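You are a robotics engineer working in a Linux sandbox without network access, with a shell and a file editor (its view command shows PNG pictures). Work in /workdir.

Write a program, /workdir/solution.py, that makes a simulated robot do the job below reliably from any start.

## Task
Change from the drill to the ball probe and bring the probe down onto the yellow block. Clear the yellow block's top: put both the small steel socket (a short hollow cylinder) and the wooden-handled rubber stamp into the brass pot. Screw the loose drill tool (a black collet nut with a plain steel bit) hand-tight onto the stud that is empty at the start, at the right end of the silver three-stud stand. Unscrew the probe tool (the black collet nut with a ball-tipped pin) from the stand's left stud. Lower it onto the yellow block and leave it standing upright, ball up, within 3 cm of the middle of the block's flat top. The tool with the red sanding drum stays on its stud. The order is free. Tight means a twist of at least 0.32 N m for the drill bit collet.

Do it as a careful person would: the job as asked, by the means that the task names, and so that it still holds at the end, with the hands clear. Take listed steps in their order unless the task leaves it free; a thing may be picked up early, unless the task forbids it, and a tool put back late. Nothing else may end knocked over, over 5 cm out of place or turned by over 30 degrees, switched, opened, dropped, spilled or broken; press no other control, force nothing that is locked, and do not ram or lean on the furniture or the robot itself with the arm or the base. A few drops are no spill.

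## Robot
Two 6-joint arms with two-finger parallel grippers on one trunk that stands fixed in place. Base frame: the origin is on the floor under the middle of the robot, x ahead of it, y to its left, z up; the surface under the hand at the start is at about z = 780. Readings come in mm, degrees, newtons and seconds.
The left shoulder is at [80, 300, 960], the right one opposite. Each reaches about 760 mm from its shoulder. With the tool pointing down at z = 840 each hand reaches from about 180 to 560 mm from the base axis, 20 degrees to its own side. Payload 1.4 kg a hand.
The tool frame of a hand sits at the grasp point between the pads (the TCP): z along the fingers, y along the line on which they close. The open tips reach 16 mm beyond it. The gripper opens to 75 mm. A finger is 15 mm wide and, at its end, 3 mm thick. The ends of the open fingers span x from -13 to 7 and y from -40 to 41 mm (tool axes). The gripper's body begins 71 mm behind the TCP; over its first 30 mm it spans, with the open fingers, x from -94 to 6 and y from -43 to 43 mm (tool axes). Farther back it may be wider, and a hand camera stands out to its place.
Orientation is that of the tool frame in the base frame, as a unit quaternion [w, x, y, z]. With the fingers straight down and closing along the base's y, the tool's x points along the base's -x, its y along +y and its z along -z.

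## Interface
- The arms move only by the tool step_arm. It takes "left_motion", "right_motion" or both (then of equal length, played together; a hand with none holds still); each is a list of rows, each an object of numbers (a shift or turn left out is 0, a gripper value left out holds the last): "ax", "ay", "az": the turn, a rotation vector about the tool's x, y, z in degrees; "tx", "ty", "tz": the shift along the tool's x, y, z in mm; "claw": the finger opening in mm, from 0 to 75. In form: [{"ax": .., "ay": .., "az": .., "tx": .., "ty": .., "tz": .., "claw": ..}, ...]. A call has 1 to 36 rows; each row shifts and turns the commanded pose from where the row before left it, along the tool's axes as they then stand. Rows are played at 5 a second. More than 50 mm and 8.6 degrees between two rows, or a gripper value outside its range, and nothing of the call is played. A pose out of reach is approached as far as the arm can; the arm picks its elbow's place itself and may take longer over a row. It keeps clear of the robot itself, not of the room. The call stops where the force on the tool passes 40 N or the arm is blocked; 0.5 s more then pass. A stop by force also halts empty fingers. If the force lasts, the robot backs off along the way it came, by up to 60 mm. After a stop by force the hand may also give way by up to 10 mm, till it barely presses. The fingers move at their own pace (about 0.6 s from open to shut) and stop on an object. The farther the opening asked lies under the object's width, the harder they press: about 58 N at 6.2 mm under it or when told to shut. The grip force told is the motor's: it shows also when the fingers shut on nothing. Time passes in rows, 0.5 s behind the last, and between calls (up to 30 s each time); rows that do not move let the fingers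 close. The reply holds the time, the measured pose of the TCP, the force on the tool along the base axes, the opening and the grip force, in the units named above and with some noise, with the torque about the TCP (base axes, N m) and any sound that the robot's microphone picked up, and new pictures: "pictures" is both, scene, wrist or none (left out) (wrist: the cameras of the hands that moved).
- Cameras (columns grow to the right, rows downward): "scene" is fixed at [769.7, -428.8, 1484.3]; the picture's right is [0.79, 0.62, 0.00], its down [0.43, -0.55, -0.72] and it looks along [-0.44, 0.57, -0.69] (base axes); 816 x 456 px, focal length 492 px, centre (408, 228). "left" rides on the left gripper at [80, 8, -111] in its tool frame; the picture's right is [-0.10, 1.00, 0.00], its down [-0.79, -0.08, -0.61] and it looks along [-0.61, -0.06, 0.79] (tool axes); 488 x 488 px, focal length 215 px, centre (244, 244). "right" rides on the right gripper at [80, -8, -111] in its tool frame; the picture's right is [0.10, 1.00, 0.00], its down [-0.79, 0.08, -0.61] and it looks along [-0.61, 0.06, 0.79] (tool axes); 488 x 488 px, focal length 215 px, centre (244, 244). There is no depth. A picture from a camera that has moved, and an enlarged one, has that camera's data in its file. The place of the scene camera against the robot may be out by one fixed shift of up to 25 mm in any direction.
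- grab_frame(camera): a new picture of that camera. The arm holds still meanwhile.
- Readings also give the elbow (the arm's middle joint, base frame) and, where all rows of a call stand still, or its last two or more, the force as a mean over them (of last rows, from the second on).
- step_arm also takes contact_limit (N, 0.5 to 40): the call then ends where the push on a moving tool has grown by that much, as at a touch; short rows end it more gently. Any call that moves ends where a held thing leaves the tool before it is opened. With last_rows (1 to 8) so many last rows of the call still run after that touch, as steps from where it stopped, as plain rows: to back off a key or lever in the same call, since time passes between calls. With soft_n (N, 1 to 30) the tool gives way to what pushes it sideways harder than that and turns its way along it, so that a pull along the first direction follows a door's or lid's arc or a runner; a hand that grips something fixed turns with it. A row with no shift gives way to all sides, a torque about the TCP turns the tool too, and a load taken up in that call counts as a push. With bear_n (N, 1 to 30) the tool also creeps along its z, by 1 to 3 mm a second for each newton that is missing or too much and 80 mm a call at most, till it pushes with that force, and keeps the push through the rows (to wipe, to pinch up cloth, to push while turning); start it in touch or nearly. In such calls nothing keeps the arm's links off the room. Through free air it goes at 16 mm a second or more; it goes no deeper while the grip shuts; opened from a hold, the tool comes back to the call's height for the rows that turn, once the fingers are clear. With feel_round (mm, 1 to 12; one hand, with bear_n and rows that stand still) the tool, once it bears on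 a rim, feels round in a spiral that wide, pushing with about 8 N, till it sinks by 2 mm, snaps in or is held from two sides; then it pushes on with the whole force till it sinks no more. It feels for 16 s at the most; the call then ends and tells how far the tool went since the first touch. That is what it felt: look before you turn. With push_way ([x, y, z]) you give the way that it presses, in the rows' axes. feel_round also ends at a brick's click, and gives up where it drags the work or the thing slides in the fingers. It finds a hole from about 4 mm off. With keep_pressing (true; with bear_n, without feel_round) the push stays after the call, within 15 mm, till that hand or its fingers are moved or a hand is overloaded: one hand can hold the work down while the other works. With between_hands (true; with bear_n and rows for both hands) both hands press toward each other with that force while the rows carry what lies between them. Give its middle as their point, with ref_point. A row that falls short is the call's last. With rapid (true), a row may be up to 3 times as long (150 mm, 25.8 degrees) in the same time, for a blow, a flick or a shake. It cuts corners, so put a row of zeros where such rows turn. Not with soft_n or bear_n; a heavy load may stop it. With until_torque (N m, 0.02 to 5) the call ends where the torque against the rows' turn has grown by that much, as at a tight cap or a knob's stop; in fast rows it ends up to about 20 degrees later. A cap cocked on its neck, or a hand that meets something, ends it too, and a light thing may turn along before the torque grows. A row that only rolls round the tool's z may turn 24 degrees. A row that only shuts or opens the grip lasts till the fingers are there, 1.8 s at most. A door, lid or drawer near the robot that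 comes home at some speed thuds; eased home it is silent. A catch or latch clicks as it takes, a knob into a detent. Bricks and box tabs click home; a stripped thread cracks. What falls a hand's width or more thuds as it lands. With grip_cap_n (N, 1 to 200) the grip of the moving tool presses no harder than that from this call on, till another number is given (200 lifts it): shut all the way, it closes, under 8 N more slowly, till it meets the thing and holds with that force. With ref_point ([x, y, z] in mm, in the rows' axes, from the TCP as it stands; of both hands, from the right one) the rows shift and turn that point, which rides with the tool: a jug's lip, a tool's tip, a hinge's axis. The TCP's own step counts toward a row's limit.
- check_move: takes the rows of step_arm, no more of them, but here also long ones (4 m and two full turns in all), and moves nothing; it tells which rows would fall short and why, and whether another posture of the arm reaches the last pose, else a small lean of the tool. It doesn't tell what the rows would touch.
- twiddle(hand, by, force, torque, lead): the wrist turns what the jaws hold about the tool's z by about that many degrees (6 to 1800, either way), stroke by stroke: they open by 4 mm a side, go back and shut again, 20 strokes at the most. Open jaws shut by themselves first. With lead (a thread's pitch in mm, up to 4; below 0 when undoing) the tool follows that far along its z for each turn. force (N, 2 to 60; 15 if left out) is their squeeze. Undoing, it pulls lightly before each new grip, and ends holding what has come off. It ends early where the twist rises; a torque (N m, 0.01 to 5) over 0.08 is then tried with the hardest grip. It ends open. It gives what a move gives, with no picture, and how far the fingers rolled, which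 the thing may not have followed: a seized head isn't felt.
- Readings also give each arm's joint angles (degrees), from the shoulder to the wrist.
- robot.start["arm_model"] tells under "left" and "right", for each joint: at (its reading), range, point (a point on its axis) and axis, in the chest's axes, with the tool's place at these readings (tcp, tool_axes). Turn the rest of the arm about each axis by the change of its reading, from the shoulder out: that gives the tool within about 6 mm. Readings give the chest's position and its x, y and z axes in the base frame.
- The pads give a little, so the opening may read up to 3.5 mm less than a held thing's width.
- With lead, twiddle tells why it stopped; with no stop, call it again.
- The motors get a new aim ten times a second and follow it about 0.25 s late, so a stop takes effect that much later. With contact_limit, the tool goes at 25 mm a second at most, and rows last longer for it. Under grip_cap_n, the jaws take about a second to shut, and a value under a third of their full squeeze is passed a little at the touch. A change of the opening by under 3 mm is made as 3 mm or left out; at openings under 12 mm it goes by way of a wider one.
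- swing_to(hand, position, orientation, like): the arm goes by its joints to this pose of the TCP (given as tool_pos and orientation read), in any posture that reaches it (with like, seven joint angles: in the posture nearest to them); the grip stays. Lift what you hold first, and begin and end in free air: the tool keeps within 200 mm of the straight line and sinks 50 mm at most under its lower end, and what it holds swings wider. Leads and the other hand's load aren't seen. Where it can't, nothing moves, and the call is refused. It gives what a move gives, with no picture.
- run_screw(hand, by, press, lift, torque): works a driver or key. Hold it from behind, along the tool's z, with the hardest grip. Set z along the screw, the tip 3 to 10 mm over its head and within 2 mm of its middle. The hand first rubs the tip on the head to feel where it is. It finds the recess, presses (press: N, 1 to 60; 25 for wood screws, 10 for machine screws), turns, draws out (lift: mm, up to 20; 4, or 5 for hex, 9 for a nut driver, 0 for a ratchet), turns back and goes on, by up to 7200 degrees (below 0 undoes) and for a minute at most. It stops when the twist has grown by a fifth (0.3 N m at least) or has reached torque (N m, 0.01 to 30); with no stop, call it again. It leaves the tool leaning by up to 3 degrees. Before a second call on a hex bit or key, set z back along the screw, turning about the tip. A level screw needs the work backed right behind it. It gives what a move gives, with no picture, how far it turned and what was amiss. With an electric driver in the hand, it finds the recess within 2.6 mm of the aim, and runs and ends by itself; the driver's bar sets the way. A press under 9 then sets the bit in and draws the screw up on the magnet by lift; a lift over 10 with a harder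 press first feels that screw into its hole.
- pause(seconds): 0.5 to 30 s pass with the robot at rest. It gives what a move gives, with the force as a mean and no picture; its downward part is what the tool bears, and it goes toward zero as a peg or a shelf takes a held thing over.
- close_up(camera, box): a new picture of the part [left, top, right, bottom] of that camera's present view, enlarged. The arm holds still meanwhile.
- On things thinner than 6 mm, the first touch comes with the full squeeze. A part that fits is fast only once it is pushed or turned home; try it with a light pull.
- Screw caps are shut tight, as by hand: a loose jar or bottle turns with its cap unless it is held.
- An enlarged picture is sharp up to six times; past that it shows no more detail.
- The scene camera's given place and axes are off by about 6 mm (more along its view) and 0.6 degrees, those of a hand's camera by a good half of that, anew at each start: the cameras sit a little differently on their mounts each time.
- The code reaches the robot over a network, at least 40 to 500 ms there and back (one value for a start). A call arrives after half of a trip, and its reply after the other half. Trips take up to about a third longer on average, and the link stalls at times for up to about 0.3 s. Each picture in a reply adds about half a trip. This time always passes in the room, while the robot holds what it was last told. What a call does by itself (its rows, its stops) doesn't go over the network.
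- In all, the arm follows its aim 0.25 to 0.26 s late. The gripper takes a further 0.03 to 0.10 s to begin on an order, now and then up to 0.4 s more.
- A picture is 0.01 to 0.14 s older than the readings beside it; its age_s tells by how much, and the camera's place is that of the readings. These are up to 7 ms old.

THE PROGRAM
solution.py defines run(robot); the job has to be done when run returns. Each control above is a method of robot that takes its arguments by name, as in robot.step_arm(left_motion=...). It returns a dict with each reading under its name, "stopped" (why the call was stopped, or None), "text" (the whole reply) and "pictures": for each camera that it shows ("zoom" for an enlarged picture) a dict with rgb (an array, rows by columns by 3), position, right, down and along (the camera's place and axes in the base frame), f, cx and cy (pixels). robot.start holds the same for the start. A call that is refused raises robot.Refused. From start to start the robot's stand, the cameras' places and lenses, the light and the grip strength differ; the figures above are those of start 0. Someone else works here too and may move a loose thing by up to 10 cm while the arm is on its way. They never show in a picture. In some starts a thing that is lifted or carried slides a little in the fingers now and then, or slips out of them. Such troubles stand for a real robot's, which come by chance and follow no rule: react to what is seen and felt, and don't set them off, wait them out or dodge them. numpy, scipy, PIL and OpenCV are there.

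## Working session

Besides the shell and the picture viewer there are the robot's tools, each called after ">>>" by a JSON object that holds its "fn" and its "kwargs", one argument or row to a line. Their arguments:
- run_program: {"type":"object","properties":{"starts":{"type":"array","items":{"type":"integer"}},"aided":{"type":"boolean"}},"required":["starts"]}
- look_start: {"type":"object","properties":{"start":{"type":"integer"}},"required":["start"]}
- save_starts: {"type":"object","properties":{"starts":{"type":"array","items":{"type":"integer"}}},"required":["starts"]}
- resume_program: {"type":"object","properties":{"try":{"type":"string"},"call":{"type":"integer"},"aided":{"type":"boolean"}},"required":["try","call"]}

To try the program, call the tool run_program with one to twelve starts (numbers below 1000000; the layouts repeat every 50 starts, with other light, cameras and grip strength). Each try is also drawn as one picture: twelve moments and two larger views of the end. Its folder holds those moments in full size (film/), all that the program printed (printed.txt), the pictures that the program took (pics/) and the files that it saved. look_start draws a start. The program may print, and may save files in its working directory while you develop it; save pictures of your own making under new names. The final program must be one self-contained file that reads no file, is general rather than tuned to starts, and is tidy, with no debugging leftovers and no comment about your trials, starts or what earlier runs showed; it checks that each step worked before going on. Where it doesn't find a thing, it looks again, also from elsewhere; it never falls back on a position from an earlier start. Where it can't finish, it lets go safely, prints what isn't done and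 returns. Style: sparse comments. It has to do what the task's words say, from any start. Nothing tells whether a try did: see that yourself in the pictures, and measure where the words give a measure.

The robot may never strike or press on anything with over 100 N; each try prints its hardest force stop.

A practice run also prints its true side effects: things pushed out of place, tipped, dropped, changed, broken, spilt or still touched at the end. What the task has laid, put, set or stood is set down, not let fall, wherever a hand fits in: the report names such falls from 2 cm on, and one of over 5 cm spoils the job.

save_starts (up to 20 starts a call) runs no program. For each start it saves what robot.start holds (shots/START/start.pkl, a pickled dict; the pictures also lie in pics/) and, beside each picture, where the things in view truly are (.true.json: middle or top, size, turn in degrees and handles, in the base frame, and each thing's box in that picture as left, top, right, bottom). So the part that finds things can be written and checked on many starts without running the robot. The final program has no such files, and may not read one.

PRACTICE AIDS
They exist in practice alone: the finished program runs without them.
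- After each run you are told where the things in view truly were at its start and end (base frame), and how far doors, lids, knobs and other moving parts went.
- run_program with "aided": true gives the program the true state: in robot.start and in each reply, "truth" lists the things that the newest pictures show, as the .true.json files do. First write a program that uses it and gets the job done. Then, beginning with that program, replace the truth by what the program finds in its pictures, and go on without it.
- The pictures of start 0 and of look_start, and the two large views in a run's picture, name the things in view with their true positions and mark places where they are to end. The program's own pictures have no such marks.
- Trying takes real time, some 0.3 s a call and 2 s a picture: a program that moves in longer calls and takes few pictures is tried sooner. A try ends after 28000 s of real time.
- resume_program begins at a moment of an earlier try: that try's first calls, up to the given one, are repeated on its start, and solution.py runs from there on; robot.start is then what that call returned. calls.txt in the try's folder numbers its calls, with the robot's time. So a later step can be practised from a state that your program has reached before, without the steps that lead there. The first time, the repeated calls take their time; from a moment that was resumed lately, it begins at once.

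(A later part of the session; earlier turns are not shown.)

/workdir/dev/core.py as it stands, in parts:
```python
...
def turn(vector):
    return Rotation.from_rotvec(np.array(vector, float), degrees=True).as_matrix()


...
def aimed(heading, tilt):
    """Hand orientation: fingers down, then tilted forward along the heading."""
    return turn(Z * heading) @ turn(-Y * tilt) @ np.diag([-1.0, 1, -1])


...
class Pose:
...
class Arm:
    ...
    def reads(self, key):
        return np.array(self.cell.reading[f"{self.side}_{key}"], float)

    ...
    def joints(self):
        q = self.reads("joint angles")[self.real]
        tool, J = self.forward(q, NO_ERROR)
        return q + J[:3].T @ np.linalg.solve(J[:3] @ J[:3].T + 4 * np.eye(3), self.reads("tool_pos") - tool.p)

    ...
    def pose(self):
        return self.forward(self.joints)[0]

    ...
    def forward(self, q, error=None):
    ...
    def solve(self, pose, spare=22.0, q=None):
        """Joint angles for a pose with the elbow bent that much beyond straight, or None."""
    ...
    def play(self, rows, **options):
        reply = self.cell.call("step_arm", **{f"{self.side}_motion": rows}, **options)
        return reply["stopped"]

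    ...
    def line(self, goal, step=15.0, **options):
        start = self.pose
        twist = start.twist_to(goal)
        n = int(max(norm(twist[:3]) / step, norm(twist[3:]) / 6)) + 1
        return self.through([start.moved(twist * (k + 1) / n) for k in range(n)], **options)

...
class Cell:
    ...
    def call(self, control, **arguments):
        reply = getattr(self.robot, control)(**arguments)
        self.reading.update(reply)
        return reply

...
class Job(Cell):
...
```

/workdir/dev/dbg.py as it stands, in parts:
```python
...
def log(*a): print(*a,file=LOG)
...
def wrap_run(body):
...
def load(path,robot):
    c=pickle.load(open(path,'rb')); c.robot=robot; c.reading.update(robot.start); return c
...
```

>>> {"fn": "run_program", "kwargs": {
  "starts": [0]
}}

```text
start 0: the program ran to its end; ended at 813 s after 402 calls; force stops 0; side effects: none; picture: runs/015_start0/film.png
truly, at the start (base frame, mm): socket middle [580.0, 144.0, 852.0], turned -90.0 degrees; brass oil pot middle [600.0, -120.0, 820.0], turned -90.0 degrees; rubber stamp middle [580.0, 78.0, 872.0], turned -90.0 degrees; right collet stud middle [400.0, -5.0, 809.0], turned -90.0 degrees; left collet stud middle [400.0, 165.0, 809.0], turned -90.0 degrees; ball probe collet middle [400.0, 165.0, 853.0], turned -90.0 degrees; yellow block top top [580.0, 110.0, 835.0], turned 0.0 degrees; sanding block middle [380.0, 480.0, 795.0], turned -80.0 degrees; sanding drum collet middle [400.0, 80.0, 853.0], turned -90.0 degrees; drill bit collet middle [490.0, -110.0, 817.0], turned -90.0 degrees; small yellow block middle [578.0, 110.0, 813.0], turned 0.0 degrees; sponge middle [380.0, 630.0, 796.0]; index card middle [510.0, 640.0, 781.0], turned -95.0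 degrees; molded cover middle [680.0, 570.0, 797.0], turned -86.0 degrees; scrap tin middle [800.0, 350.0, 818.0], turned -90.0 degrees
truly, at the end (base frame, mm): socket middle [531.0, -13.0, 835.0], turned -149.0 degrees; brass oil pot middle [607.0, -119.0, 820.0], turned -89.0 degrees; rubber stamp middle [606.0, -120.0, 844.0], turned -107.0 degrees; right collet stud middle [400.0, -5.0, 809.0], turned -90.0 degrees; left collet stud middle [400.0, 165.0, 809.0], turned -90.0 degrees; ball probe collet middle [580.0, 112.0, 873.0], turned -137.0 degrees; yellow block top top [580.0, 110.0, 835.0], turned 0.0 degrees; sanding block middle [380.0, 480.0, 795.0], turned -80.0 degrees; sanding drum collet middle [400.0, 80.0, 853.0], turned -90.0 degrees; sponge middle [380.0, 630.0, 796.0]; drill bit collet middle [400.0, -5.0, 853.0], turned -15.0 degrees; index card middle [510.0, 640.0, 781.0], turned -95.0 degrees; small yellow block middle [578.0, 110.0, 813.0], turned 0.0 degrees
put the socket into the pot the socket was not where it had been
put the socket into the pot the socket was not where it had been
put the socket into the pot the socket was not where it had been
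put the socket into the pot the socket cannot be passed to the right hand
stand the probe tool on the block the probe tool stands off the block's middle
stand the probe tool on the block the probe tool was not where it had been
stand the probe tool on the block the probe tool was not where it had been
stand the probe tool on the block the probe tool was not where it had been
```

```bash
cd /workdir; cd runs/015_start0; ls | head -30; grep -E "^X|Error|Trouble|heard|detect|fit\[" log.txt | cut -c1-200
```

```text
calls.pkl
calls.txt
film
film.png
fit001_stand.jpg
fit002_stand.jpg
fit003_stand.jpg
fit004_stand.jpg
fit005_stand.jpg
fit006_stand.jpg
fit007_stamp.jpg
fit008_stamp.jpg
fit009_stamp.jpg
fit010_stamp.jpg
fit011_socket.jpg
fit012_socket.jpg
fit013_socket.jpg
fit014_socket.jpg
fit015_brass.jpg
fit016_brass.jpg
fit017_drill.jpg
fit018_drill.jpg
fit019_drill.jpg
fit020_drill.jpg
fit021_drill.jpg
fit022_drill.jpg
fit023_drillfit.jpg
fit024_drillfit.jpg
fit025_stud.jpg
fit026_drillfit.jpg
   detect[1] stand [385.5  79.  772.7] [-2.   3.5  1.5] share 0.83 1.2s
   detect[2] stand [410.5  91.1 781.2] [0.3 0.4 0.2] share 0.90 0.5s
   detect[3] stand [411.6  91.4 779.3] [0.2 0.3 0.4] share 0.91 0.4s
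   detect[4] stand [394.8  58.4 763.7] [-2.2  2.9  0.9] share 0.80 0.4s
   detect[5] stand [413.7  84.4 781.9] [0.2 0.8 0.8] share 0.91 0.5s
   detect[6] stand [418.4  86.8 776.3] [ 1.4 -1.7  0.9] share 0.80 0.4s
   detect[7] stamp [598.8  87.3 830.2] [  -2.6    7.3 -178.8] share 0.85 0.5s
   detect[8] stamp [684.9  53.8 780. ] [ 0.1 -0.1 36. ] share 0.31 0.4s
   detect[9] stamp [598.3  89.4 830.7] [4.1 0.8 1.3] share 0.90 0.6s
   detect[10] stamp [706.5 157.  780. ] [ -0.  -0. 120.] share 0.23 0.4s
   detect[11] socket [594.4 153.6 835.5] [ 4.9  0.3 -0. ] share 0.69 0.3s
   detect[12] socket share 0.00 0.2s
   detect[13] socket [594.2 151.8 835.5] [4.6 0.  0. ] share 0.76 0.3s
   detect[14] socket [703.5  66.8 780. ] [0. 0. 0.] share 0.59 0.2s
   detect[15] brass pot [ 617.5 -111.   780. ] [-1.2 -0.9  0. ] share 0.71 0.5s
   detect[16] brass pot [475.9 -14.8 779.9] [-1.   1.1 -0. ] share 0.23 0.4s
   detect[17] drill tool share 0.00 0.1s
   detect[18] drill tool [ 506.8 -102.1  779.9] [ 0.2 -0.1 -0. ] share 0.84 0.4s
   detect[19] drill tool [648.7 239.3 842. ] [ 4.7  0.3 -0. ] share 0.35 0.1s
   detect[20] drill tool share 0.00 0.3s
X> mount_drill
X> pick drill tool 20
   detect[21] drill tool [ 503.9 -104.3  781.5] [-0.5  0.4  0. ] share 0.88 0.3s
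   detect[22] drill tool [ 507.  -104.5  780.6] [ 0.2 -0.4  0. ] share 0.90 0.2s
   fit[23] drill tool [ 4.2 -0.  22.3] [  32.9 -156.1   -6. ] moved [ 0.5  0.1 -1.1 -0.1  1.   0. ] share 0.96
X> start_thread
   fit[24] drill tool [ 4.1 -0.1 22.4] [  32.9 -156.2   -6.1] moved [-0.1 -0.1  0.1  0.1 -0.1 -0. ] share 0.93
   detect[25] stud [412.9   2.9 818.3] [-0.  0.  1.] share 0.79 0.1s
X> feel -10 6
X< feel [0.4 7.6]
X> offset_on_stud
   fit[26] drill tool [413.1   2.5 824.6] [ 0.2  0.4 72.3] moved [-0.2 -0.3  0.1  0.1  0.5  0. ] share 0.96
   fit[27] stud [412.8   2.8 819.1] [-0.  0.  1.] moved [-0.1 -0.1  0.  -0.   0.   0. ] share 0.93
X< offset_on_stud [ 0.4 -0.2  0. ]
X> comes_off 7.603004094542825
X> feel 9 23.603004094542825 18.603004094542825
X< feel [ 0.9 25.7]
X< comes_off 0.0
X> tighten
X< tighten 1.0
X> put_in_pot socket
X> pass_over socket 25 55
X> pick socket 25 25
   detect[28] socket [592.5 150.2 839.5] [ 5.1 -0.2  0. ] share 0.87 0.2s
   detect[29] socket [597.8 147.7 836.2] [ 3.8 -0.1  0. ] share 0.68 0.2s
   fit[30] socket [ 8.7 -0.9 34. ] [ -20.6 -153.9    4.6] moved [-0.6  0.1  0.2  0.   0.2 -0. ] share 0.78
X> set_down
   fit[31] socket [ 8.9 -0.7 33.4] [ -20.6 -154.5    4.8] moved [ 0.1  0.2 -0.6 -0.2 -0.6  0.1] share 0.69
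X> feel -20 7
X< feel [3.5 8.5]
X> release 16 33.0
   detect[32] socket [527.   11.  824.4] [ 4.6  0.4 -0. ] share 0.66 0.1s
X> pick socket 25 55
   detect[33] socket [530.9  -8.4 824.1] [ 4.7  0.4 -0. ] share 0.48 0.2s
   detect[34] socket share 0.00 0.0s
X> search socket
   detect[35] socket [540.9 -13.6 822.4] [ 4.   0.5 -0. ] share 0.56 0.2s
   detect[36] socket [419.2  74.  780. ] [0. 0. 0.] share 0.26 0.2s
X! pick: the socket was not where it had been
X! put_in_pot: the socket was not where it had been
X> put_in_pot socket
X> pick socket 25 55
   detect[37] socket [544.5 -13.1 821.5] [4.5 0.1 0. ] share 0.49 0.2s
   detect[38] socket share 0.00 0.0s
X> search socket
   detect[39] socket [543.6 -14.  822.3] [4.7 0.2 0. ] share 0.57 0.2s
   detect[40] socket [562.2 -51.7 780. ] [0.4 0.2 0. ] share 0.34 0.2s
X! pick: the socket was not where it had been
X! put_in_pot: the socket was not where it had been
X> put_in_pot socket
X> pick socket 25 55
   detect[41] socket [545.4 -13.5 821.8] [4.1 0.1 0. ] share 0.55 0.2s
   detect[42] socket share 0.00 0.0s
   detect[43] socket [545.7 -12.5 820.6] [4.  0.1 0. ] share 0.48 0.1s
X> search socket
   detect[44] socket [624.2  72.7 829.3] [4.5 0.2 0. ] share 0.70 0.2s
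   detect[45] socket [584.  -41.8 780. ] [ 0.1  0.  -0. ] share 0.56 0.2s
X! pick: the socket was not where it had been
X! put_in_pot: the socket was not where it had been
X> put_in_pot socket
X> pass_over socket 25 55
X! pass_over: the socket cannot be passed to the right hand
X! put_in_pot: the socket cannot be passed to the right hand
X> put_in_pot stamp
X> pick stamp 35 60
   detect[46] stamp [597.   90.1 835.8] [ 4.9 -0.8 -0.8] share 0.68 0.4s
   detect[47] stamp [599.4  93.2 834.4] [4.8 0.4 1.7] share 0.73 0.3s
   fit[48] stamp [42.1 -0.7 40.9] [  36.7 -128.6  -17.1] moved [-0.4 -1.5 -2.  -0.8 -2.8 -2. ] share 0.68
X> stamp_release
X< stamp_release [-2.4  0.7 62.6] tilt 48 low -1 0.2s
   detect[49] brass pot [ 617.5 -116.5  781.2] [-0.3 -0.1 -0. ] share 0.70 0.2s
   fit[50] stamp [42.7 -1.1 39.6] [  38.3 -126.6  -18.5] moved [ 0.7 -0.3 -1.3  1.4  1.6  1.2] share 0.78
X> stamp_release
X< stamp_release [-1.9 -0.  62.2] tilt 49 low 1 0.2s
   detect[51] brass pot [ 617.5 -116.   780.7] [-0.5  0.2 -0. ] share 0.62 0.1s
X> stamp_release
X< stamp_release [-1.6  0.1 62.3] tilt 49 low 0 0.2s
X> feel -48 8
X< feel [26.9  9.1]
X> release 10 110
X> move_probe
X> unscrew_probe 25
   detect[52] probe tool [410.9 167.4 816.1] [0. 0. 1.] share 0.94 0.2s
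   detect[53] probe tool [411.4 166.8 816.1] [0. 0. 1.] share 0.87 0.2s
X> comes_off
X> feel 9 16.0 11.0
X< feel [ 0.7 18.3]
X< comes_off 0.0
X> comes_off
X> feel 9 16.0 11.0
X< feel [ 1.1 17.9]
X< comes_off 0.0
X> comes_off
X> feel 9 16.0 11.0
X< feel [ 0.9 18.1]
X< comes_off 0.0
X> comes_off
X> feel 9 16.0 11.0
X< feel [ 0.8 18.2]
X< comes_off 0.0
X> comes_off
X> feel 9 16.0 11.0
X< feel [ 0.9 18.1]
X< comes_off 0.0
X> comes_off
X> feel 9 16.0 11.0
X< feel [ 1. 18.]
X< comes_off 0.0
X> comes_off
X> feel 9 16.0 11.0
X< feel [ 1. 18.]
X< comes_off 0.0
X> comes_off
X> feel 9 16.0 11.0
X< feel [ 0.7 18.3]
X< comes_off 0.0
X> comes_off
X> feel 9 16.0 11.0
X< feel [ 0.9 18.1]
X< comes_off 0.0
X> comes_off
X> feel 9 16.0 11.0
X< feel [ 1. 18.]
X< comes_off 0.0
X> comes_off
X> feel 9 16.0 11.0
X< feel [ 0.6 18.4]
X< comes_off 0.0
X> comes_off
X> feel 9 16.0 11.0
X< feel [10.4  4.6]
X< comes_off 1.0
   fit[54] probe tool [ 6.1 -0.  21.7] [   0.  -154.3    0.2] moved [ 1.6 -0.  -0.1 -0.1  0.7  0.1] share 0.95
X> set_down
   fit[55] probe tool [ 6.4 -0.1 21.6] [   0.  -154.     0.2] moved [ 0.2 -0.  -0.1  0.   0.3 -0. ] share 0.95
X> feel -20 7
X< feel [2.4 9.6]
X> release 16 91.5
   detect[56] probe tool [606.5 116.3 832.8] [ 4.9 -0.   0. ] share 0.53 0.2s
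X> search probe tool
   detect[57] probe tool [611.  116.2 832.4] [ 5.1 -0.1  0. ] share 0.40 0.3s
   detect[58] probe tool share 0.00 0.1s
   detect[59] probe tool [606.9 115.3 832.4] [4.7 0.1 0. ] share 0.39 0.1s
   detect[60] probe tool share 0.00 0.2s
   detect[61] probe tool [566.5 -14.1 822.3] [ 5.4 -0.2  0. ] share 0.38 0.3s
   detect[62] probe tool [794.3  80.5 780. ] [-0.1  0.1 -0. ] share 0.43 0.4s
   detect[63] probe tool share 0.00 0.1s
   detect[64] probe tool share 0.00 0.4s
   detect[65] probe tool share 0.00 0.0s
   detect[66] probe tool [361.4  36.7 780. ] [-0.3  0.1  0. ] share 0.66 0.4s
X! move_probe: the probe tool stands off the block's middle
X> move_probe
X> pick probe tool 25
   detect[67] probe tool share 0.00 0.0s
X> search probe tool
   detect[68] probe tool share 0.00 0.5s
   detect[69] probe tool share 0.00 0.0s
   detect[70] probe tool share 0.00 0.5s
   detect[71] probe tool share 0.00 0.0s
   detect[72] probe tool [266.6 -40.3 780. ] [-0.4  0.9 -0. ] share 0.46 0.5s
   detect[73] probe tool share 0.00 0.2s
   detect[74] probe tool share 0.00 0.5s
   detect[75] probe tool share 0.00 0.0s
   detect[76] probe tool [361.2  36.7 780. ] [-0.7  0.4  0. ] share 0.69 0.5s
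X! pick: the probe tool was not where it had been
X! move_probe: the probe tool was not where it had been
X> move_probe
X> pick probe tool 25
   detect[77] probe tool share 0.00 0.0s
X> search probe tool
   detect[78] probe tool share 0.00 0.4s
   detect[79] probe tool share 0.00 0.0s
   detect[80] probe tool share 0.00 0.5s
   detect[81] probe tool share 0.00 0.0s
   detect[82] probe tool [265.8 -36.8 780. ] [-0.3  0.2 -0. ] share 0.55 0.4s
   detect[83] probe tool share 0.00 0.0s
   detect[84] probe tool share 0.00 0.4s
   detect[85] probe tool share 0.00 0.0s
   detect[86] probe tool [359.8  38.7 780. ] [-0.8  0.1 -0. ] share 0.66 0.5s
X! pick: the probe tool was not where it had been
X! move_probe: the probe tool was not where it had been
X> move_probe
X> pick probe tool 25
   detect[87] probe tool share 0.00 0.0s
X> search probe tool
   detect[88] probe tool share 0.00 0.4s
   detect[89] probe tool share 0.00 0.0s
   detect[90] probe tool [284.2   6.6 780. ] [ 0.2 -0.5  0. ] share 0.50 0.6s
   detect[91] probe tool share 0.00 0.0s
   detect[92] probe tool [264.7 -35.7 780. ] [-0.9  1.1 -0. ] share 0.46 0.5s
   detect[93] probe tool [619.3 142.1 834.4] [ 4.6  0.3 -0. ] share 0.42 0.1s
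   detect[94] probe tool share 0.00 0.5s
   detect[95] probe tool share 0.00 0.0s
   detect[96] probe tool [365.6  32.3 780. ] [-0.1  0.2  0. ] share 0.66 0.5s
X! pick: the probe tool was not where it had been
X! move_probe: the probe tool was not where it had been
```

View /workdir/runs/015_start0/film.png

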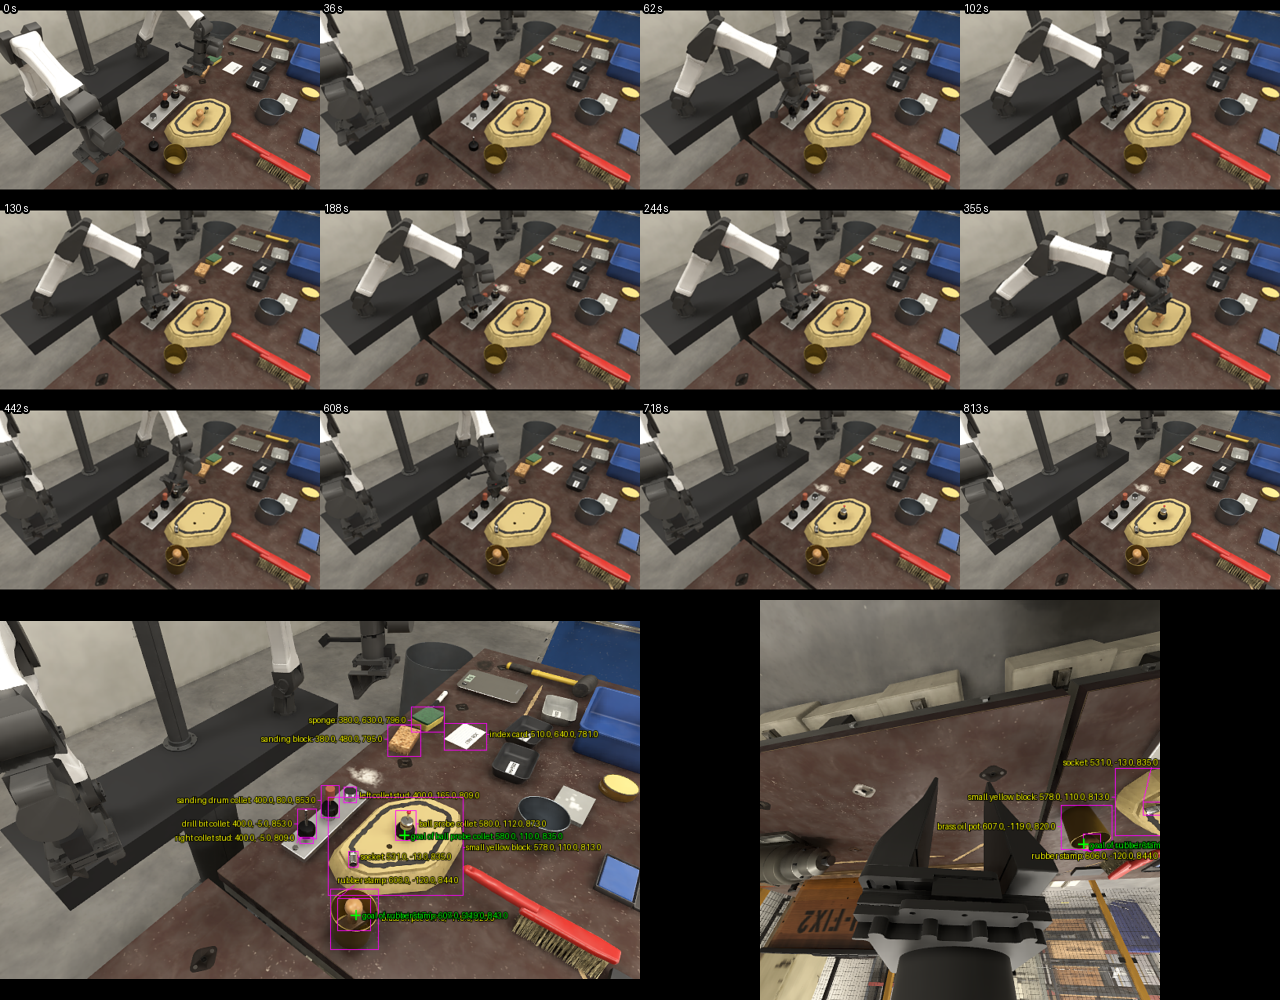

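```bash
cd /workdir/dev; cat mont.py; R=../runs/015_start0; python mont.py 4 400 $R/fit028* $R/fit029* $R/fit030* $R/fit032* $R/fit033* $R/fit035* $R/fit037* $R/fit044* $R/fit046* $R/fit047* $R/fit056* $R/fit057*
```

```text
import sys
from PIL import Image, ImageDraw
def mont(files,out,cols=4,w=None):
    ims=[Image.open(f).convert('RGB') for f in files]
    if w: ims=[i.resize((w,int(i.height*w/i.width)),Image.LANCZOS) for i in ims]
    W=max(i.width for i in ims);H=max(i.height for i in ims)
    cols=min(cols,len(ims))
    M=Image.new('RGB',(W*cols,H*((len(ims)+cols-1)//cols)))
    for k,(i,f) in enumerate(zip(ims,files)):
        ImageDraw.Draw(i).text((3,3),f.split('/')[-1][:-4],fill=(0,255,255))
        M.paste(i,((k%cols)*W,(k//cols)*H))
    M.save(out,quality=90)
if __name__=='__main__':
    mont(sys.argv[3:],'/workdir/pics/v.jpg',int(sys.argv[1]),int(sys.argv[2]) or None)
```

View /workdir/pics/v.jpg

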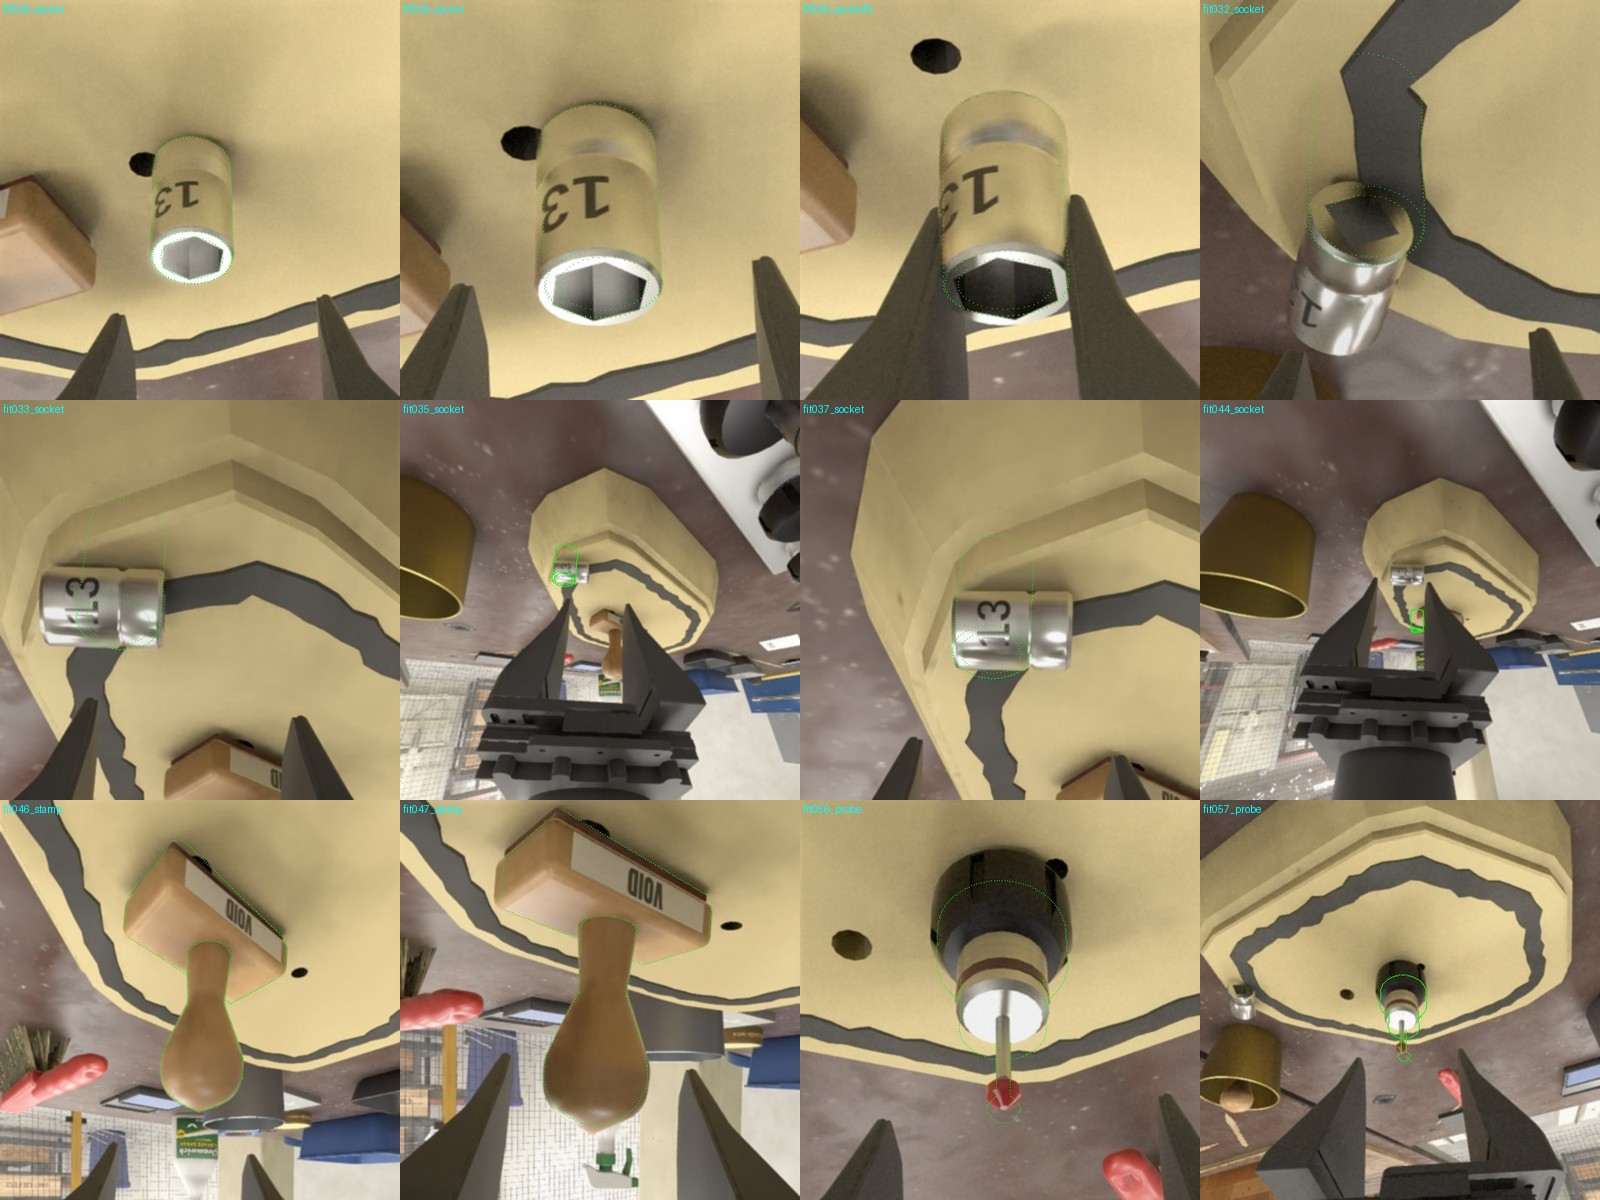

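```bash
cd /workdir/runs/015_start0; awk '/X> pass_over/{f=1} f{print} /X> search socket/{if(f)exit}' log.txt | cut -c1-190; ls pics | wc -l; ls film
```

```text
X> pass_over socket 25 55
#118 t=269.8 step_arm r n=17   p=[277.2, -358.9, 979.5] F=[2.8, -0.1, 1.6] M=[-0.01, -0.05, 0.06] w=59.0 g=0.0
X> pick socket 25 25
#119 t=273.5 step_arm l n=13 [39.8]  p=[578.9, 150.7, 893.6] F=[-7.5, 2.6, -1.6] M=[-0.02, 0.09, -0.02] w=39.9 g=0.1
#120 close_up {'camera': 'left', 'box': [170, 122, 288, 240]}
   detect[28] socket [592.5 150.2 839.5] [ 5.1 -0.2  0. ] share 0.87 0.2s
#121 t=276.0 step_arm l n=2   p=[577.5, 147.7, 878.7] F=[12.2, -1.9, 0.5] M=[-0.01, 0.06, -0.05] w=39.9 g=0.1
#122 close_up {'camera': 'left', 'box': [192, 157, 273, 238]}
   detect[29] socket [597.8 147.7 836.2] [ 3.8 -0.1  0. ] share 0.68 0.2s
#123 t=278.8 step_arm l n=4   p=[581.0, 146.0, 868.8] F=[-3.7, 1.0, 0.8] M=[0.01, 0.0, -0.02] w=39.9 g=0.1
#124 t=280.0 step_arm l n=1   p=[582.2, 144.5, 864.0] F=[-11.0, 3.8, -1.0] M=[0.03, -0.06, -0.02] w=39.9 g=0.0
#125 t=281.2 step_arm l n=1   p=[579.6, 145.4, 860.6] F=[-11.4, 3.0, -0.2] M=[0.01, -0.02, -0.04] w=39.9 g=0.1
#126 t=282.5 step_arm l n=1   p=[580.5, 147.0, 861.0] F=[7.4, -2.6, 0.6] M=[0.01, 0.04, 0.05] w=39.9 g=0.0
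#127 t=283.6 step_arm l n=1   p=[579.9, 145.5, 861.1] F=[5.6, -0.9, -0.1] M=[0.04, 0.05, -0.02] w=39.9 g=0.1
#128 t=284.8 step_arm l n=1   p=[580.7, 146.7, 859.4] F=[6.5, -2.3, 1.1] M=[0.03, 0.06, -0.01] w=39.9 g=0.1
#129 t=286.5 step_arm l n=2 [0.0]  p=[580.8, 146.8, 864.5] F=[-2.7, 0.2, -0.6] M=[0.02, 0.03, -0.05] w=16.0 g=57.9
#130 t=288.3 step_arm l n=4   p=[580.2, 147.1, 879.6] F=[-2.6, 0.6, -3.1] M=[0.01, -0.1, 0.0] w=16.0 g=58.6
#131 close_up {'camera': 'left', 'box': [193, 171, 274, 252]}
   fit[30] socket [ 8.7 -0.9 34. ] [ -20.6 -153.9    4.6] moved [-0.6  0.1  0.2  0.   0.2 -0. ] share 0.78
X> set_down
#132 t=293.5 step_arm l n=16   p=[516.6, 12.7, 887.1] F=[-2.4, 1.6, 0.7] M=[-0.05, 0.07, -0.03] w=16.0 g=58.0
#133 close_up {'camera': 'left', 'box': [193, 171, 275, 253]}
   fit[31] socket [ 8.9 -0.7 33.4] [ -20.6 -154.5    4.8] moved [ 0.1  0.2 -0.6 -0.2 -0.6  0.1] share 0.69
#134 t=296.1 step_arm l n=4   p=[516.7, 18.9, 858.9] F=[-7.6, 3.8, -0.8] M=[0.03, -0.03, 0.01] w=16.0 g=58.1
#135 t=297.2 step_arm l n=1   p=[515.2, 17.1, 860.8] F=[-6.0, 2.8, -1.0] M=[0.01, -0.03, -0.01] w=16.0 g=57.6
X> feel -20 7
#136 t=298.5 step_arm l n=1   p=[516.4, 15.5, 860.4] F=[-5.8, 4.2, -1.2] M=[0.04, 0.0, 0.04] w=16.0 g=57.7
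#137 t=299.8 step_arm l n=1   p=[517.0, 15.4, 859.5] F=[8.4, -5.1, 2.1] M=[0.07, 0.03, 0.01] w=16.0 g=57.5
#138 t=301.0 step_arm l n=1   p=[517.6, 15.2, 857.2] F=[2.6, -2.4, 1.4] M=[0.04, 0.05, 0.0] w=16.0 g=58.2
X< feel [3.5 8.5]
#139 t=302.2 step_arm l n=1   p=[516.0, 15.7, 859.0] F=[-5.1, 3.6, -0.8] M=[0.0, -0.08, -0.04] w=16.0 g=57.9
X> release 16 33.0
#140 t=303.8 step_arm l n=2 [32.0]  p=[516.3, 15.8, 859.0] F=[-1.7, 1.4, -0.3] M=[0.01, -0.03, -0.01] w=31.9 g=0.1
#141 t=305.4 step_arm l n=3   p=[516.4, 15.3, 887.3] F=[-3.2, 2.7, -0.3] M=[-0.06, -0.08, -0.02] w=31.9 g=0.1
#142 close_up {'camera': 'left', 'box': [191, 143, 272, 224]}
   detect[32] socket [527.   11.  824.4] [ 4.6  0.4 -0. ] share 0.66 0.1s
#143 t=310.6 step_arm l n=16   p=[283.6, 352.3, 976.6] F=[4.3, -0.4, 1.7] M=[0.04, -0.01, 0.07] w=31.9 g=0.1
X> pick socket 25 55
#144 t=314.8 step_arm r n=16 [39.8]  p=[513.3, -11.0, 877.6] F=[-3.4, -2.7, 0.9] M=[-0.07, 0.08, 0.02] w=39.9 g=0.1
#145 close_up {'camera': 'right', 'box': [186, 123, 311, 248]}
   detect[33] socket [530.9  -8.4 824.1] [ 4.7  0.4 -0. ] share 0.48 0.2s
   detect[34] socket share 0.00 0.0s
X> search socket
158
00_0s.png
01_36s.png
02_62s.png
03_102s.png
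04_130s.png
05_188s.png
06_244s.png
07_355s.png
08_442s.png
09_608s.png
10_718s.png
11_813s.png
```

```bash
cd /workdir/runs/015_start0; awk '/X> put_in_pot stamp/{f=1} f{print} /X> move_probe/{if(f)exit}' log.txt | cut -c1-190; grep -B14 -A8 "X> release 16 91" log.txt | cut -c1-190
```

```text
X> put_in_pot stamp
X> pick stamp 35 60
#156 t=354.6 step_arm r n=13 [53.5]  p=[592.5, 65.8, 925.2] F=[3.4, 1.7, 1.0] M=[-0.02, 0.03, 0.02] w=52.9 g=0.2
#157 close_up {'camera': 'right', 'box': [134, 4, 381, 251]}
   detect[46] stamp [597.   90.1 835.8] [ 4.9 -0.8 -0.8] share 0.68 0.4s
#158 t=358.1 step_arm r n=4   p=[582.4, 67.6, 886.5] F=[-3.9, -2.3, -1.1] M=[-0.01, 0.0, -0.01] w=52.9 g=0.1
#159 t=359.2 step_arm r n=1   p=[583.8, 68.7, 889.5] F=[1.3, 1.9, -0.7] M=[-0.02, 0.0, 0.0] w=52.9 g=0.0
#160 close_up {'camera': 'right', 'box': [156, 100, 339, 282]}
   detect[47] stamp [599.4  93.2 834.4] [4.8 0.4 1.7] share 0.73 0.3s
#161 t=361.9 step_arm r n=3   p=[588.2, 70.2, 888.3] F=[-3.9, -2.6, 0.3] M=[-0.05, -0.02, -0.02] w=52.9 g=0.1
#162 t=363.1 step_arm r n=1   p=[587.2, 72.9, 877.0] F=[-10.5, -7.4, -0.6] M=[-0.06, -0.04, -0.01] w=52.9 g=0.0
#163 t=364.4 step_arm r n=1   p=[588.8, 71.2, 877.8] F=[8.4, 5.5, 0.0] M=[-0.04, 0.06, -0.02] w=52.9 g=0.1
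#164 t=366.0 step_arm r n=2 [0.0]  p=[588.6, 71.3, 877.6] F=[5.8, 3.8, -0.2] M=[0.0, 0.1, -0.01] w=29.4 g=58.7
#165 t=367.8 step_arm r n=4   p=[586.7, 69.2, 883.2] F=[-1.8, -0.4, -3.4] M=[0.06, -0.02, -0.04] w=29.4 g=57.6
#166 close_up {'camera': 'right', 'box': [158, 116, 341, 299]}
   fit[48] stamp [42.1 -0.7 40.9] [  36.7 -128.6  -17.1] moved [-0.4 -1.5 -2.  -0.8 -2.8 -2. ] share 0.68
X> stamp_release
X< stamp_release [-2.4  0.7 62.6] tilt 48 low -1 0.2s
#167 t=374.3 step_arm r n=21   p=[603.0, -122.1, 930.2] F=[5.0, 2.0, -0.2] M=[-0.01, 0.09, -0.02] w=29.4 g=58.0
#168 close_up {'camera': 'right', 'box': [139, 0, 380, 241]}
   detect[49] brass pot [ 617.5 -116.5  781.2] [-0.3 -0.1 -0. ] share 0.70 0.2s
#169 close_up {'camera': 'right', 'box': [154, 115, 342, 302]}
   fit[50] stamp [42.7 -1.1 39.6] [  38.3 -126.6  -18.5] moved [ 0.7 -0.3 -1.3  1.4  1.6  1.2] share 0.78
X> stamp_release
X< stamp_release [-1.9 -0.  62.2] tilt 49 low 1 0.2s
#170 t=378.0 step_arm r n=3   p=[609.7, -122.3, 924.4] F=[4.5, 1.9, 0.7] M=[-0.08, 0.07, 0.01] w=29.4 g=58.2
#171 t=379.4 step_arm r n=2   p=[603.3, -126.9, 905.3] F=[-7.7, -1.5, -1.3] M=[-0.02, -0.1, -0.04] w=29.4 g=57.8
#172 t=380.6 step_arm r n=1   p=[604.7, -127.1, 906.3] F=[-6.0, -1.5, -1.1] M=[-0.01, -0.04, -0.01] w=29.4 g=57.7
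#173 close_up {'camera': 'right', 'box': [156, 0, 355, 200]}
   detect[51] brass pot [ 617.5 -116.   780.7] [-0.5  0.2 -0. ] share 0.62 0.1s
X> stamp_release
X< stamp_release [-1.6  0.1 62.3] tilt 49 low 0 0.2s
#174 t=382.8 step_arm r n=1   p=[606.3, -125.1, 907.2] F=[-3.6, -1.4, -0.7] M=[0.02, -0.03, -0.03] w=29.4 g=58.2
#175 t=384.0 step_arm r n=1   p=[605.2, -125.0, 906.5] F=[-7.2, -3.1, -0.6] M=[0.07, -0.1, 0.03] w=29.4 g=57.5
#176 t=385.2 step_arm r n=1   p=[605.4, -127.3, 905.8] F=[-2.7, -0.2, 0.3] M=[-0.05, 0.03, 0.01] w=29.4 g=58.0
#177 t=386.4 step_arm r n=1   p=[606.1, -127.0, 903.7] F=[-7.9, -2.2, -0.6] M=[0.03, -0.05, 0.01] w=29.4 g=58.0
#178 t=387.8 step_arm r n=1   p=[606.3, -126.3, 904.1] F=[-3.5, -1.6, -3.4] M=[-0.03, -0.14, -0.01] w=29.4 g=57.7
#179 t=390.2 step_arm r n=7   p=[609.0, -124.6, 874.2] F=[-0.2, 0.4, 2.2] M=[-0.07, 0.08, -0.04] w=29.4 g=57.9
X> feel -48 8
#180 t=391.4 step_arm r n=1   p=[608.6, -124.0, 870.2] F=[0.4, 0.5, 1.8] M=[-0.04, 0.07, 0.0] w=29.4 g=58.2
#181 t=392.6 step_arm r n=1   p=[608.4, -124.5, 865.6] F=[5.2, 1.7, 0.7] M=[-0.06, 0.06, -0.01] w=29.4 g=57.8
#182 t=394.0 step_arm r n=1   p=[608.5, -124.7, 861.4] F=[4.6, 1.8, 1.0] M=[-0.05, 0.08, 0.01] w=29.4 g=57.9
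#183 t=395.1 step_arm r n=1   p=[607.8, -124.2, 857.8] F=[-1.0, 1.0, 1.7] M=[-0.05, 0.08, 0.0] w=29.4 g=58.5
#184 t=396.3 step_arm r n=1   p=[607.9, -124.5, 854.6] F=[1.0, 0.4, 2.7] M=[-0.04, 0.05, -0.01] w=29.4 g=57.8
#185 t=397.6 step_arm r n=1   p=[608.0, -124.1, 848.9] F=[0.5, -0.1, 1.5] M=[-0.04, 0.12, 0.01] w=29.4 g=57.9
#186 t=398.8 step_arm r n=1   p=[609.0, -124.1, 848.4] F=[-1.5, -0.1, 3.5] M=[-0.02, 0.09, 0.02] w=29.4 g=57.7
#187 t=399.9 step_arm r n=1   p=[611.1, -123.9, 847.6] F=[-8.2, -2.4, 2.5] M=[0.0, 0.01, -0.01] w=29.4 g=57.8
#188 t=401.1 step_arm r n=1   p=[612.2, -121.9, 847.2] F=[-0.3, -0.1, 4.5] M=[-0.02, 0.12, 0.07] w=29.4 g=58.0
X< feel [26.9  9.1]
#189 t=402.3 step_arm r n=1   p=[612.4, -122.9, 847.4] F=[-1.9, -0.1, 0.4] M=[0.01, -0.12, -0.02] w=29.4 g=57.9
X> release 10 110
#190 t=404.0 step_arm r n=2 [39.4]  p=[611.2, -123.1, 846.4] F=[-3.1, -1.4, 0.9] M=[0.03, -0.06, -0.02] w=39.5 g=0.0
#191 t=406.8 step_arm r n=9   p=[610.5, -123.0, 938.8] F=[-2.6, 0.0, -3.2] M=[0.04, -0.08, 0.03] w=39.5 g=0.1
#192 close_up {'camera': 'right', 'box': [147, 0, 366, 219]}
#193 t=411.6 step_arm r n=15   p=[277.9, -360.5, 977.0] F=[4.3, -0.3, 1.3] M=[0.0, -0.05, -0.01] w=39.5 g=0.1
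X> move_probe
X< comes_off 1.0
#310 close_up {'camera': 'left', 'box': [157, 177, 316, 336]}
   fit[54] probe tool [ 6.1 -0.  21.7] [   0.  -154.3    0.2] moved [ 1.6 -0.  -0.1 -0.1  0.7  0.1] share 0.95
X> set_down
#311 t=649.8 step_arm l n=13   p=[579.0, 118.0, 878.4] F=[-7.0, 2.2, -1.5] M=[0.0, 0.0, 0.01] w=41.2 g=58.0
#312 close_up {'camera': 'left', 'box': [156, 175, 315, 334]}
   fit[55] probe tool [ 6.4 -0.1 21.6] [   0.  -154.     0.2] moved [ 0.2 -0.  -0.1  0.   0.3 -0. ] share 0.95
#313 t=652.2 step_arm l n=3   p=[578.4, 119.0, 857.1] F=[7.1, -3.3, -0.4] M=[-0.01, 0.05, 0.02] w=41.2 g=57.9
X> feel -20 7
#314 t=653.4 step_arm l n=1   p=[579.0, 119.9, 854.9] F=[6.0, -3.0, -0.1] M=[0.02, 0.05, 0.06] w=41.2 g=57.9
#315 t=654.6 step_arm l n=1   p=[579.0, 119.8, 854.4] F=[7.3, -2.5, 1.4] M=[0.06, 0.01, 0.07] w=41.2 g=57.6
#316 t=655.9 step_arm l n=1   p=[579.2, 119.7, 854.6] F=[7.7, -2.9, 2.7] M=[0.05, 0.09, 0.0] w=41.2 g=58.1
X< feel [2.4 9.6]
#317 t=657.1 step_arm l n=1   p=[578.5, 120.4, 854.5] F=[-4.1, 1.8, -1.6] M=[0.0, -0.04, 0.03] w=41.2 g=58.2
X> release 16 91.5
#318 t=658.5 step_arm l n=2 [57.2]  p=[579.1, 120.0, 855.5] F=[-1.3, 0.1, -2.2] M=[0.0, 0.04, 0.01] w=57.1 g=0.1
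#319 t=661.4 step_arm l n=8   p=[557.0, 129.2, 944.1] F=[12.9, -4.9, 3.1] M=[0.02, 0.03, 0.01] w=57.1 g=0.1
#320 close_up {'camera': 'left', 'box': [168, 119, 288, 240]}
   detect[56] probe tool [606.5 116.3 832.8] [ 4.9 -0.   0. ] share 0.53 0.2s
X> search probe tool
#321 close_up {'camera': 'left', 'box': [60, 0, 395, 335]}
   detect[57] probe tool [611.  116.2 832.4] [ 5.1 -0.1  0. ] share 0.40 0.3s
   detect[58] probe tool share 0.00 0.1s
```

```bash
cd /workdir/dev; cat replay.py; cat > cmdtrack.py <<'E'
import sys,pickle,numpy as np,core
from core import *
np.set_printoptions(precision=2,suppress=True,linewidth=220,sign=' ')
start,calls=pickle.load(open(sys.argv[1]+'/calls.pkl','rb'))
class R: pass
r=R(); r.start=start
c=Job(r)
side=sys.argv[2]; lo,hi=int(sys.argv[3]),int(sys.argv[4])
arm=c.left if side=='left' else c.right
cmd=arm.pose
for n,(name,k,rep) in enumerate(calls,1):
    c.reading.update(rep)
    if side+'_motion' not in k: continue
    for row in k[side+'_motion']:
        cmd=cmd@Pose([row.get(a,0) for a in('tx','ty','tz')],turn([row.get(a,0) for a in('ax','ay','az')]))
    q=arm.joints; qc=arm.solve(cmd,-10,q)
    T,J=arm.forward(q)
    tau=J.T@np.r_[arm.reads('contact_force')*1e-3*180/np.pi,arm.reads('moment')]
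    if lo<=n<=hi: print(n,len(k[side+'_motion']),'q',q,'e',qc-q if qc is not None else None,'tau',tau,'dp',cmd.p-T.p,rep['stopped'] or '')
E
python cmdtrack.py ../runs/015_start0 left 1 143
```

```text
import sys,os; sys.path.insert(0,'/workdir/dev')
import pickle,numpy as np,cv2,time
class End(Exception): pass
class Replay:
    class Refused(Exception): pass
    def __init__(s,run):
        s.start,s.calls=pickle.load(open(f'/workdir/runs/{run}/calls.pkl','rb')); s.i=0
    def __getattr__(s,name):
        def f(**k):
            if s.i>=len(s.calls): raise End()
            n,kk,r=s.calls[s.i]; s.i+=1
            if n!=name: raise End(f'call {s.i}: {n} vs {name}')
            r.setdefault('text',''); return r
        return f
2 3 q [ 0.41 15.77 94.77 70.4  90.39 -0.2 ] e [-0.09 -0.84 -0.08  0.55  0.01  0.03] tau [ 0.03 -0.15 -1.28 -1.12  0.03 -0.03] dp [-1.73  0.49  4.78] 
3 10 q [ 35.83  39.83  46.21  78.99  90.19   1.8 ] e [ 0.33  0.14  0.4  -0.27  0.45  0.09] tau [ 0.04  1.38  2.66  2.4  -0.05  0.  ] dp [-0.7  -1.13 -2.76] 
5 5 q [ 31.09   4.12 111.87  40.53  83.6   -6.7 ] e [-0.85 -0.51  0.21  0.07 -0.62 -0.83] tau [ 0.17 -0.83 -2.32 -1.41 -0.1   0.07] dp [ 1.24  3.81  1.73] 
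7 4 q [  25.57    8.18  100.91   42.72   88.21    4.  ] e [-0.6   0.78 -1.05  0.36 -0.   -0.12] tau [ 0.34  0.64  1.87  1.25 -0.13 -0.05] dp [ 4.82  2.31  0.51] 
10 10 q [-14.29  -6.13 109.76  68.4   87.09   2.5 ] e [-0.68 -0.53  0.24  0.09 -0.37 -0.37] tau [ 0.21 -0.03 -0.44 -0.44 -0.15  0.05] dp [-1.91  1.54  1.03] 
119 13 q [ 16.52  58.74  36.59  63.76  91.69   0.9 ] e [ 0.05 -0.24  0.89 -1.14 -0.06 -0.28] tau [-0.21  1.44  2.16  2.06  0.02 -0.03] dp [ 1.69 -0.95 -1.48] 
121 2 q [ 16.88  56.78  43.8   58.02  91.81   1.1 ] e [ 0.24 -1.7   1.27 -0.68  0.31  0.11] tau [-0.83 -1.2  -2.86 -2.9   0.23 -0.1 ] dp [-0.28 -1.43  9.3 ] 
123 4 q [ 16.85  56.92  45.92  55.01  91.49   1.1 ] e [-0.29 -0.01  1.15 -0.87 -0.74  0.23] tau [ 0.07 -0.07  0.66  0.88 -0.01 -0.02] dp [-0.95  0.75 -5.23] 
124 1 q [ 16.71  57.26  46.4   54.02  90.7    1.2 ] e [-0.34  0.31  0.18 -0.08 -0.58  0.27] tau [-0.25  1.59  3.03  2.78  0.12 -0.07] dp [-0.55  1.53 -3.75] 
125 1 q [ 16.71  58.08  45.42  55.33  90.8    1.4 ] e [-0.39 -0.19  0.61 -0.16 -0.13  0.09] tau [ 0.25  1.26  2.86  2.82 -0.06 -0.04] dp [-0.58  3.54 -1.32] 
126 1 q [ 16.55  57.96  45.59  55.11  90.79   1.1 ] e [-0.28 -1.55  1.21 -0.87 -0.07 -0.18] tau [ 0.17 -1.05 -2.01 -1.87 -0.05  0.07] dp [ 1.82  2.14  8.47] 
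127 1 q [ 16.71  57.54  46.39  54.52  90.8    1.2 ] e [ 0.02 -1.5   0.65 -0.57 -0.01  0.24] tau [-0.38 -0.44 -1.26 -1.28  0.14 -0.05] dp [ 1.92 -0.95 10.8 ] 
128 1 q [ 16.59  57.55  46.79  54.02  90.9    1.3 ] e [-0.25 -0.47 -0.7   0.67 -0.07  0.17] tau [ 0.21 -1.2  -1.93 -1.64 -0.05  0.01] dp [ 1.45  1.72  7.36] 
129 2 q [ 16.56  57.86  45.01  55.64  90.88   1.4 ] e [-0.22 -0.79  1.1  -0.96 -0.04  0.07] tau [ 0.36  0.6   0.84  0.7  -0.1  -0.03] dp [ 1.32  1.6   2.26] 
130 4 q [ 16.55  58.25  40.81  59.64  90.88   1.4 ] e [-0.22 -0.86  0.6  -0.59 -0.05  0.06] tau [ 0.09  1.74  1.41  0.69  0.01 -0.01] dp [ 1.79  1.4   5.16] 
132 16 q [ 32.51  57.6   40.28  60.98  91.3    1.  ] e [-0.23 -0.4   2.23 -1.56 -0.14 -0.38] tau [-0.01 -0.12  0.44  0.69 -0.07 -0.01] dp [-0.09  2.51 -6.65] 
134 4 q [ 31.72  59.19  43.37  58.28  90.49   0.8 ] e [-0.26 -0.02  0.21 -0.12 -0.45 -0.08] tau [ 0.39  1.26  2.22  2.06 -0.08  0.02] dp [ 0.35  1.18 -0.84] 
135 1 q [ 31.98  59.2   42.9   58.8   90.61   1.  ] e [ 0.12  0.14 -0.45  0.15 -0.07  0.43] tau [ 0.43  1.15  1.81  1.6  -0.11  0.01] dp [-0.03 -1.88  0.86] 
136 1 q [ 32.    59.16  43.14  58.15  90.5    1.4 ] e [ 0.1  -0.88  0.75 -0.61  0.04  0.03] tau [-0.31  1.35  2.05  1.79  0.13 -0.  ] dp [ 0.43 -1.3   4.57] 
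137 1 q [ 31.97  59.04  43.62  57.57  90.51   1.4 ] e [ 0.13 -0.79  1.23 -0.97  0.03  0.03] tau [-0.07 -2.01 -2.87 -2.39  0.06  0.  ] dp [-0.27 -1.13  1.5 ] 
138 1 q [ 31.96  59.06  44.11  56.94  90.51   1.4 ] e [ 0.14 -0.81  1.65 -1.25  0.03  0.03] tau [ 0.36 -1.02 -1.17 -0.83 -0.1   0.03] dp [-0.85 -0.95 -0.22] 
139 1 q [ 32.    59.19  43.39  58.    90.5    1.4 ] e [ 0.1  -0.89  0.59 -0.56  0.04  0.03] tau [-0.15  0.97  1.64  1.47  0.09 -0.07] dp [ 0.82 -1.49  5.43] 
140 2 q [ 31.98  59.18  43.41  57.93  90.51   1.4 ] e [ 0.12 -0.88  0.57 -0.49  0.04  0.03] tau [-0.15  0.36  0.58  0.52  0.07 -0.03] dp [ 0.5  -1.57  5.44] 
141 3 q [ 32.04  60.48  34.49  65.5   90.59   1.4 ] e [ 0.06  0.06  0.34 -0.12 -0.04  0.02] tau [-0.3   0.36  0.83  0.91  0.08 -0.05] dp [-1.04 -0.15 -2.18] 
143 16 q [-15.49  -7.13 111.19  67.92  87.     0.9 ] e [-0.86  0.02 -0.38  0.63 -0.68 -0.65] tau [ 0.24 -0.31 -1.42 -0.99 -0.22  0.14] dp [-1.42  1.64  1.76] 
```

```bash
cd /workdir; cat > solution.py <<'E'
import sys; sys.path.insert(0,'/workdir/dev')
from dbg import *
import core
def body(robot):
    c=Job(robot); a=c.left
    out=[]
    def rec(tag):
        out.append((tag,c.reading['time_s'],a.joints.copy(),a.reads('tool_pos'),a.reads('contact_force')))
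        log('R',tag,c.reading['time_s'],np.array2string(a.joints,precision=2),a.reads('tool_pos'),a.reads('contact_force'))
    def wait(n):
        for _ in range(n): c.call('pause',seconds=0.5); rec('  wait')
    def step(v,n=1,still=0):
        d=a.pose.R.T@np.array(v,float)/n
        a.play([dict(tx=d[0],ty=d[1],tz=d[2])]*n+[{}]*still); rec(f'step{v}x{n}')
    for j3 in (60,45,34):
        R=aimed(0,30)
        for x in range(760,400,-2):
            p=Pose((x,300,900),R); q=a.solve(p,5)
            if q is not None and q[2]>=j3: break
        a.line(p,25); rec(f'go {j3}'); wait(5)
        step((0,0,-15),3); wait(4)
        for _ in range(4): step((0,0,-4))
        wait(3)
        step((3,0,0)); wait(3)
        step((-3,0,0)); wait(3)
        step((0,0,20),4); wait(3)
run=wrap_run(body)
E
```

```text
(no output)
```

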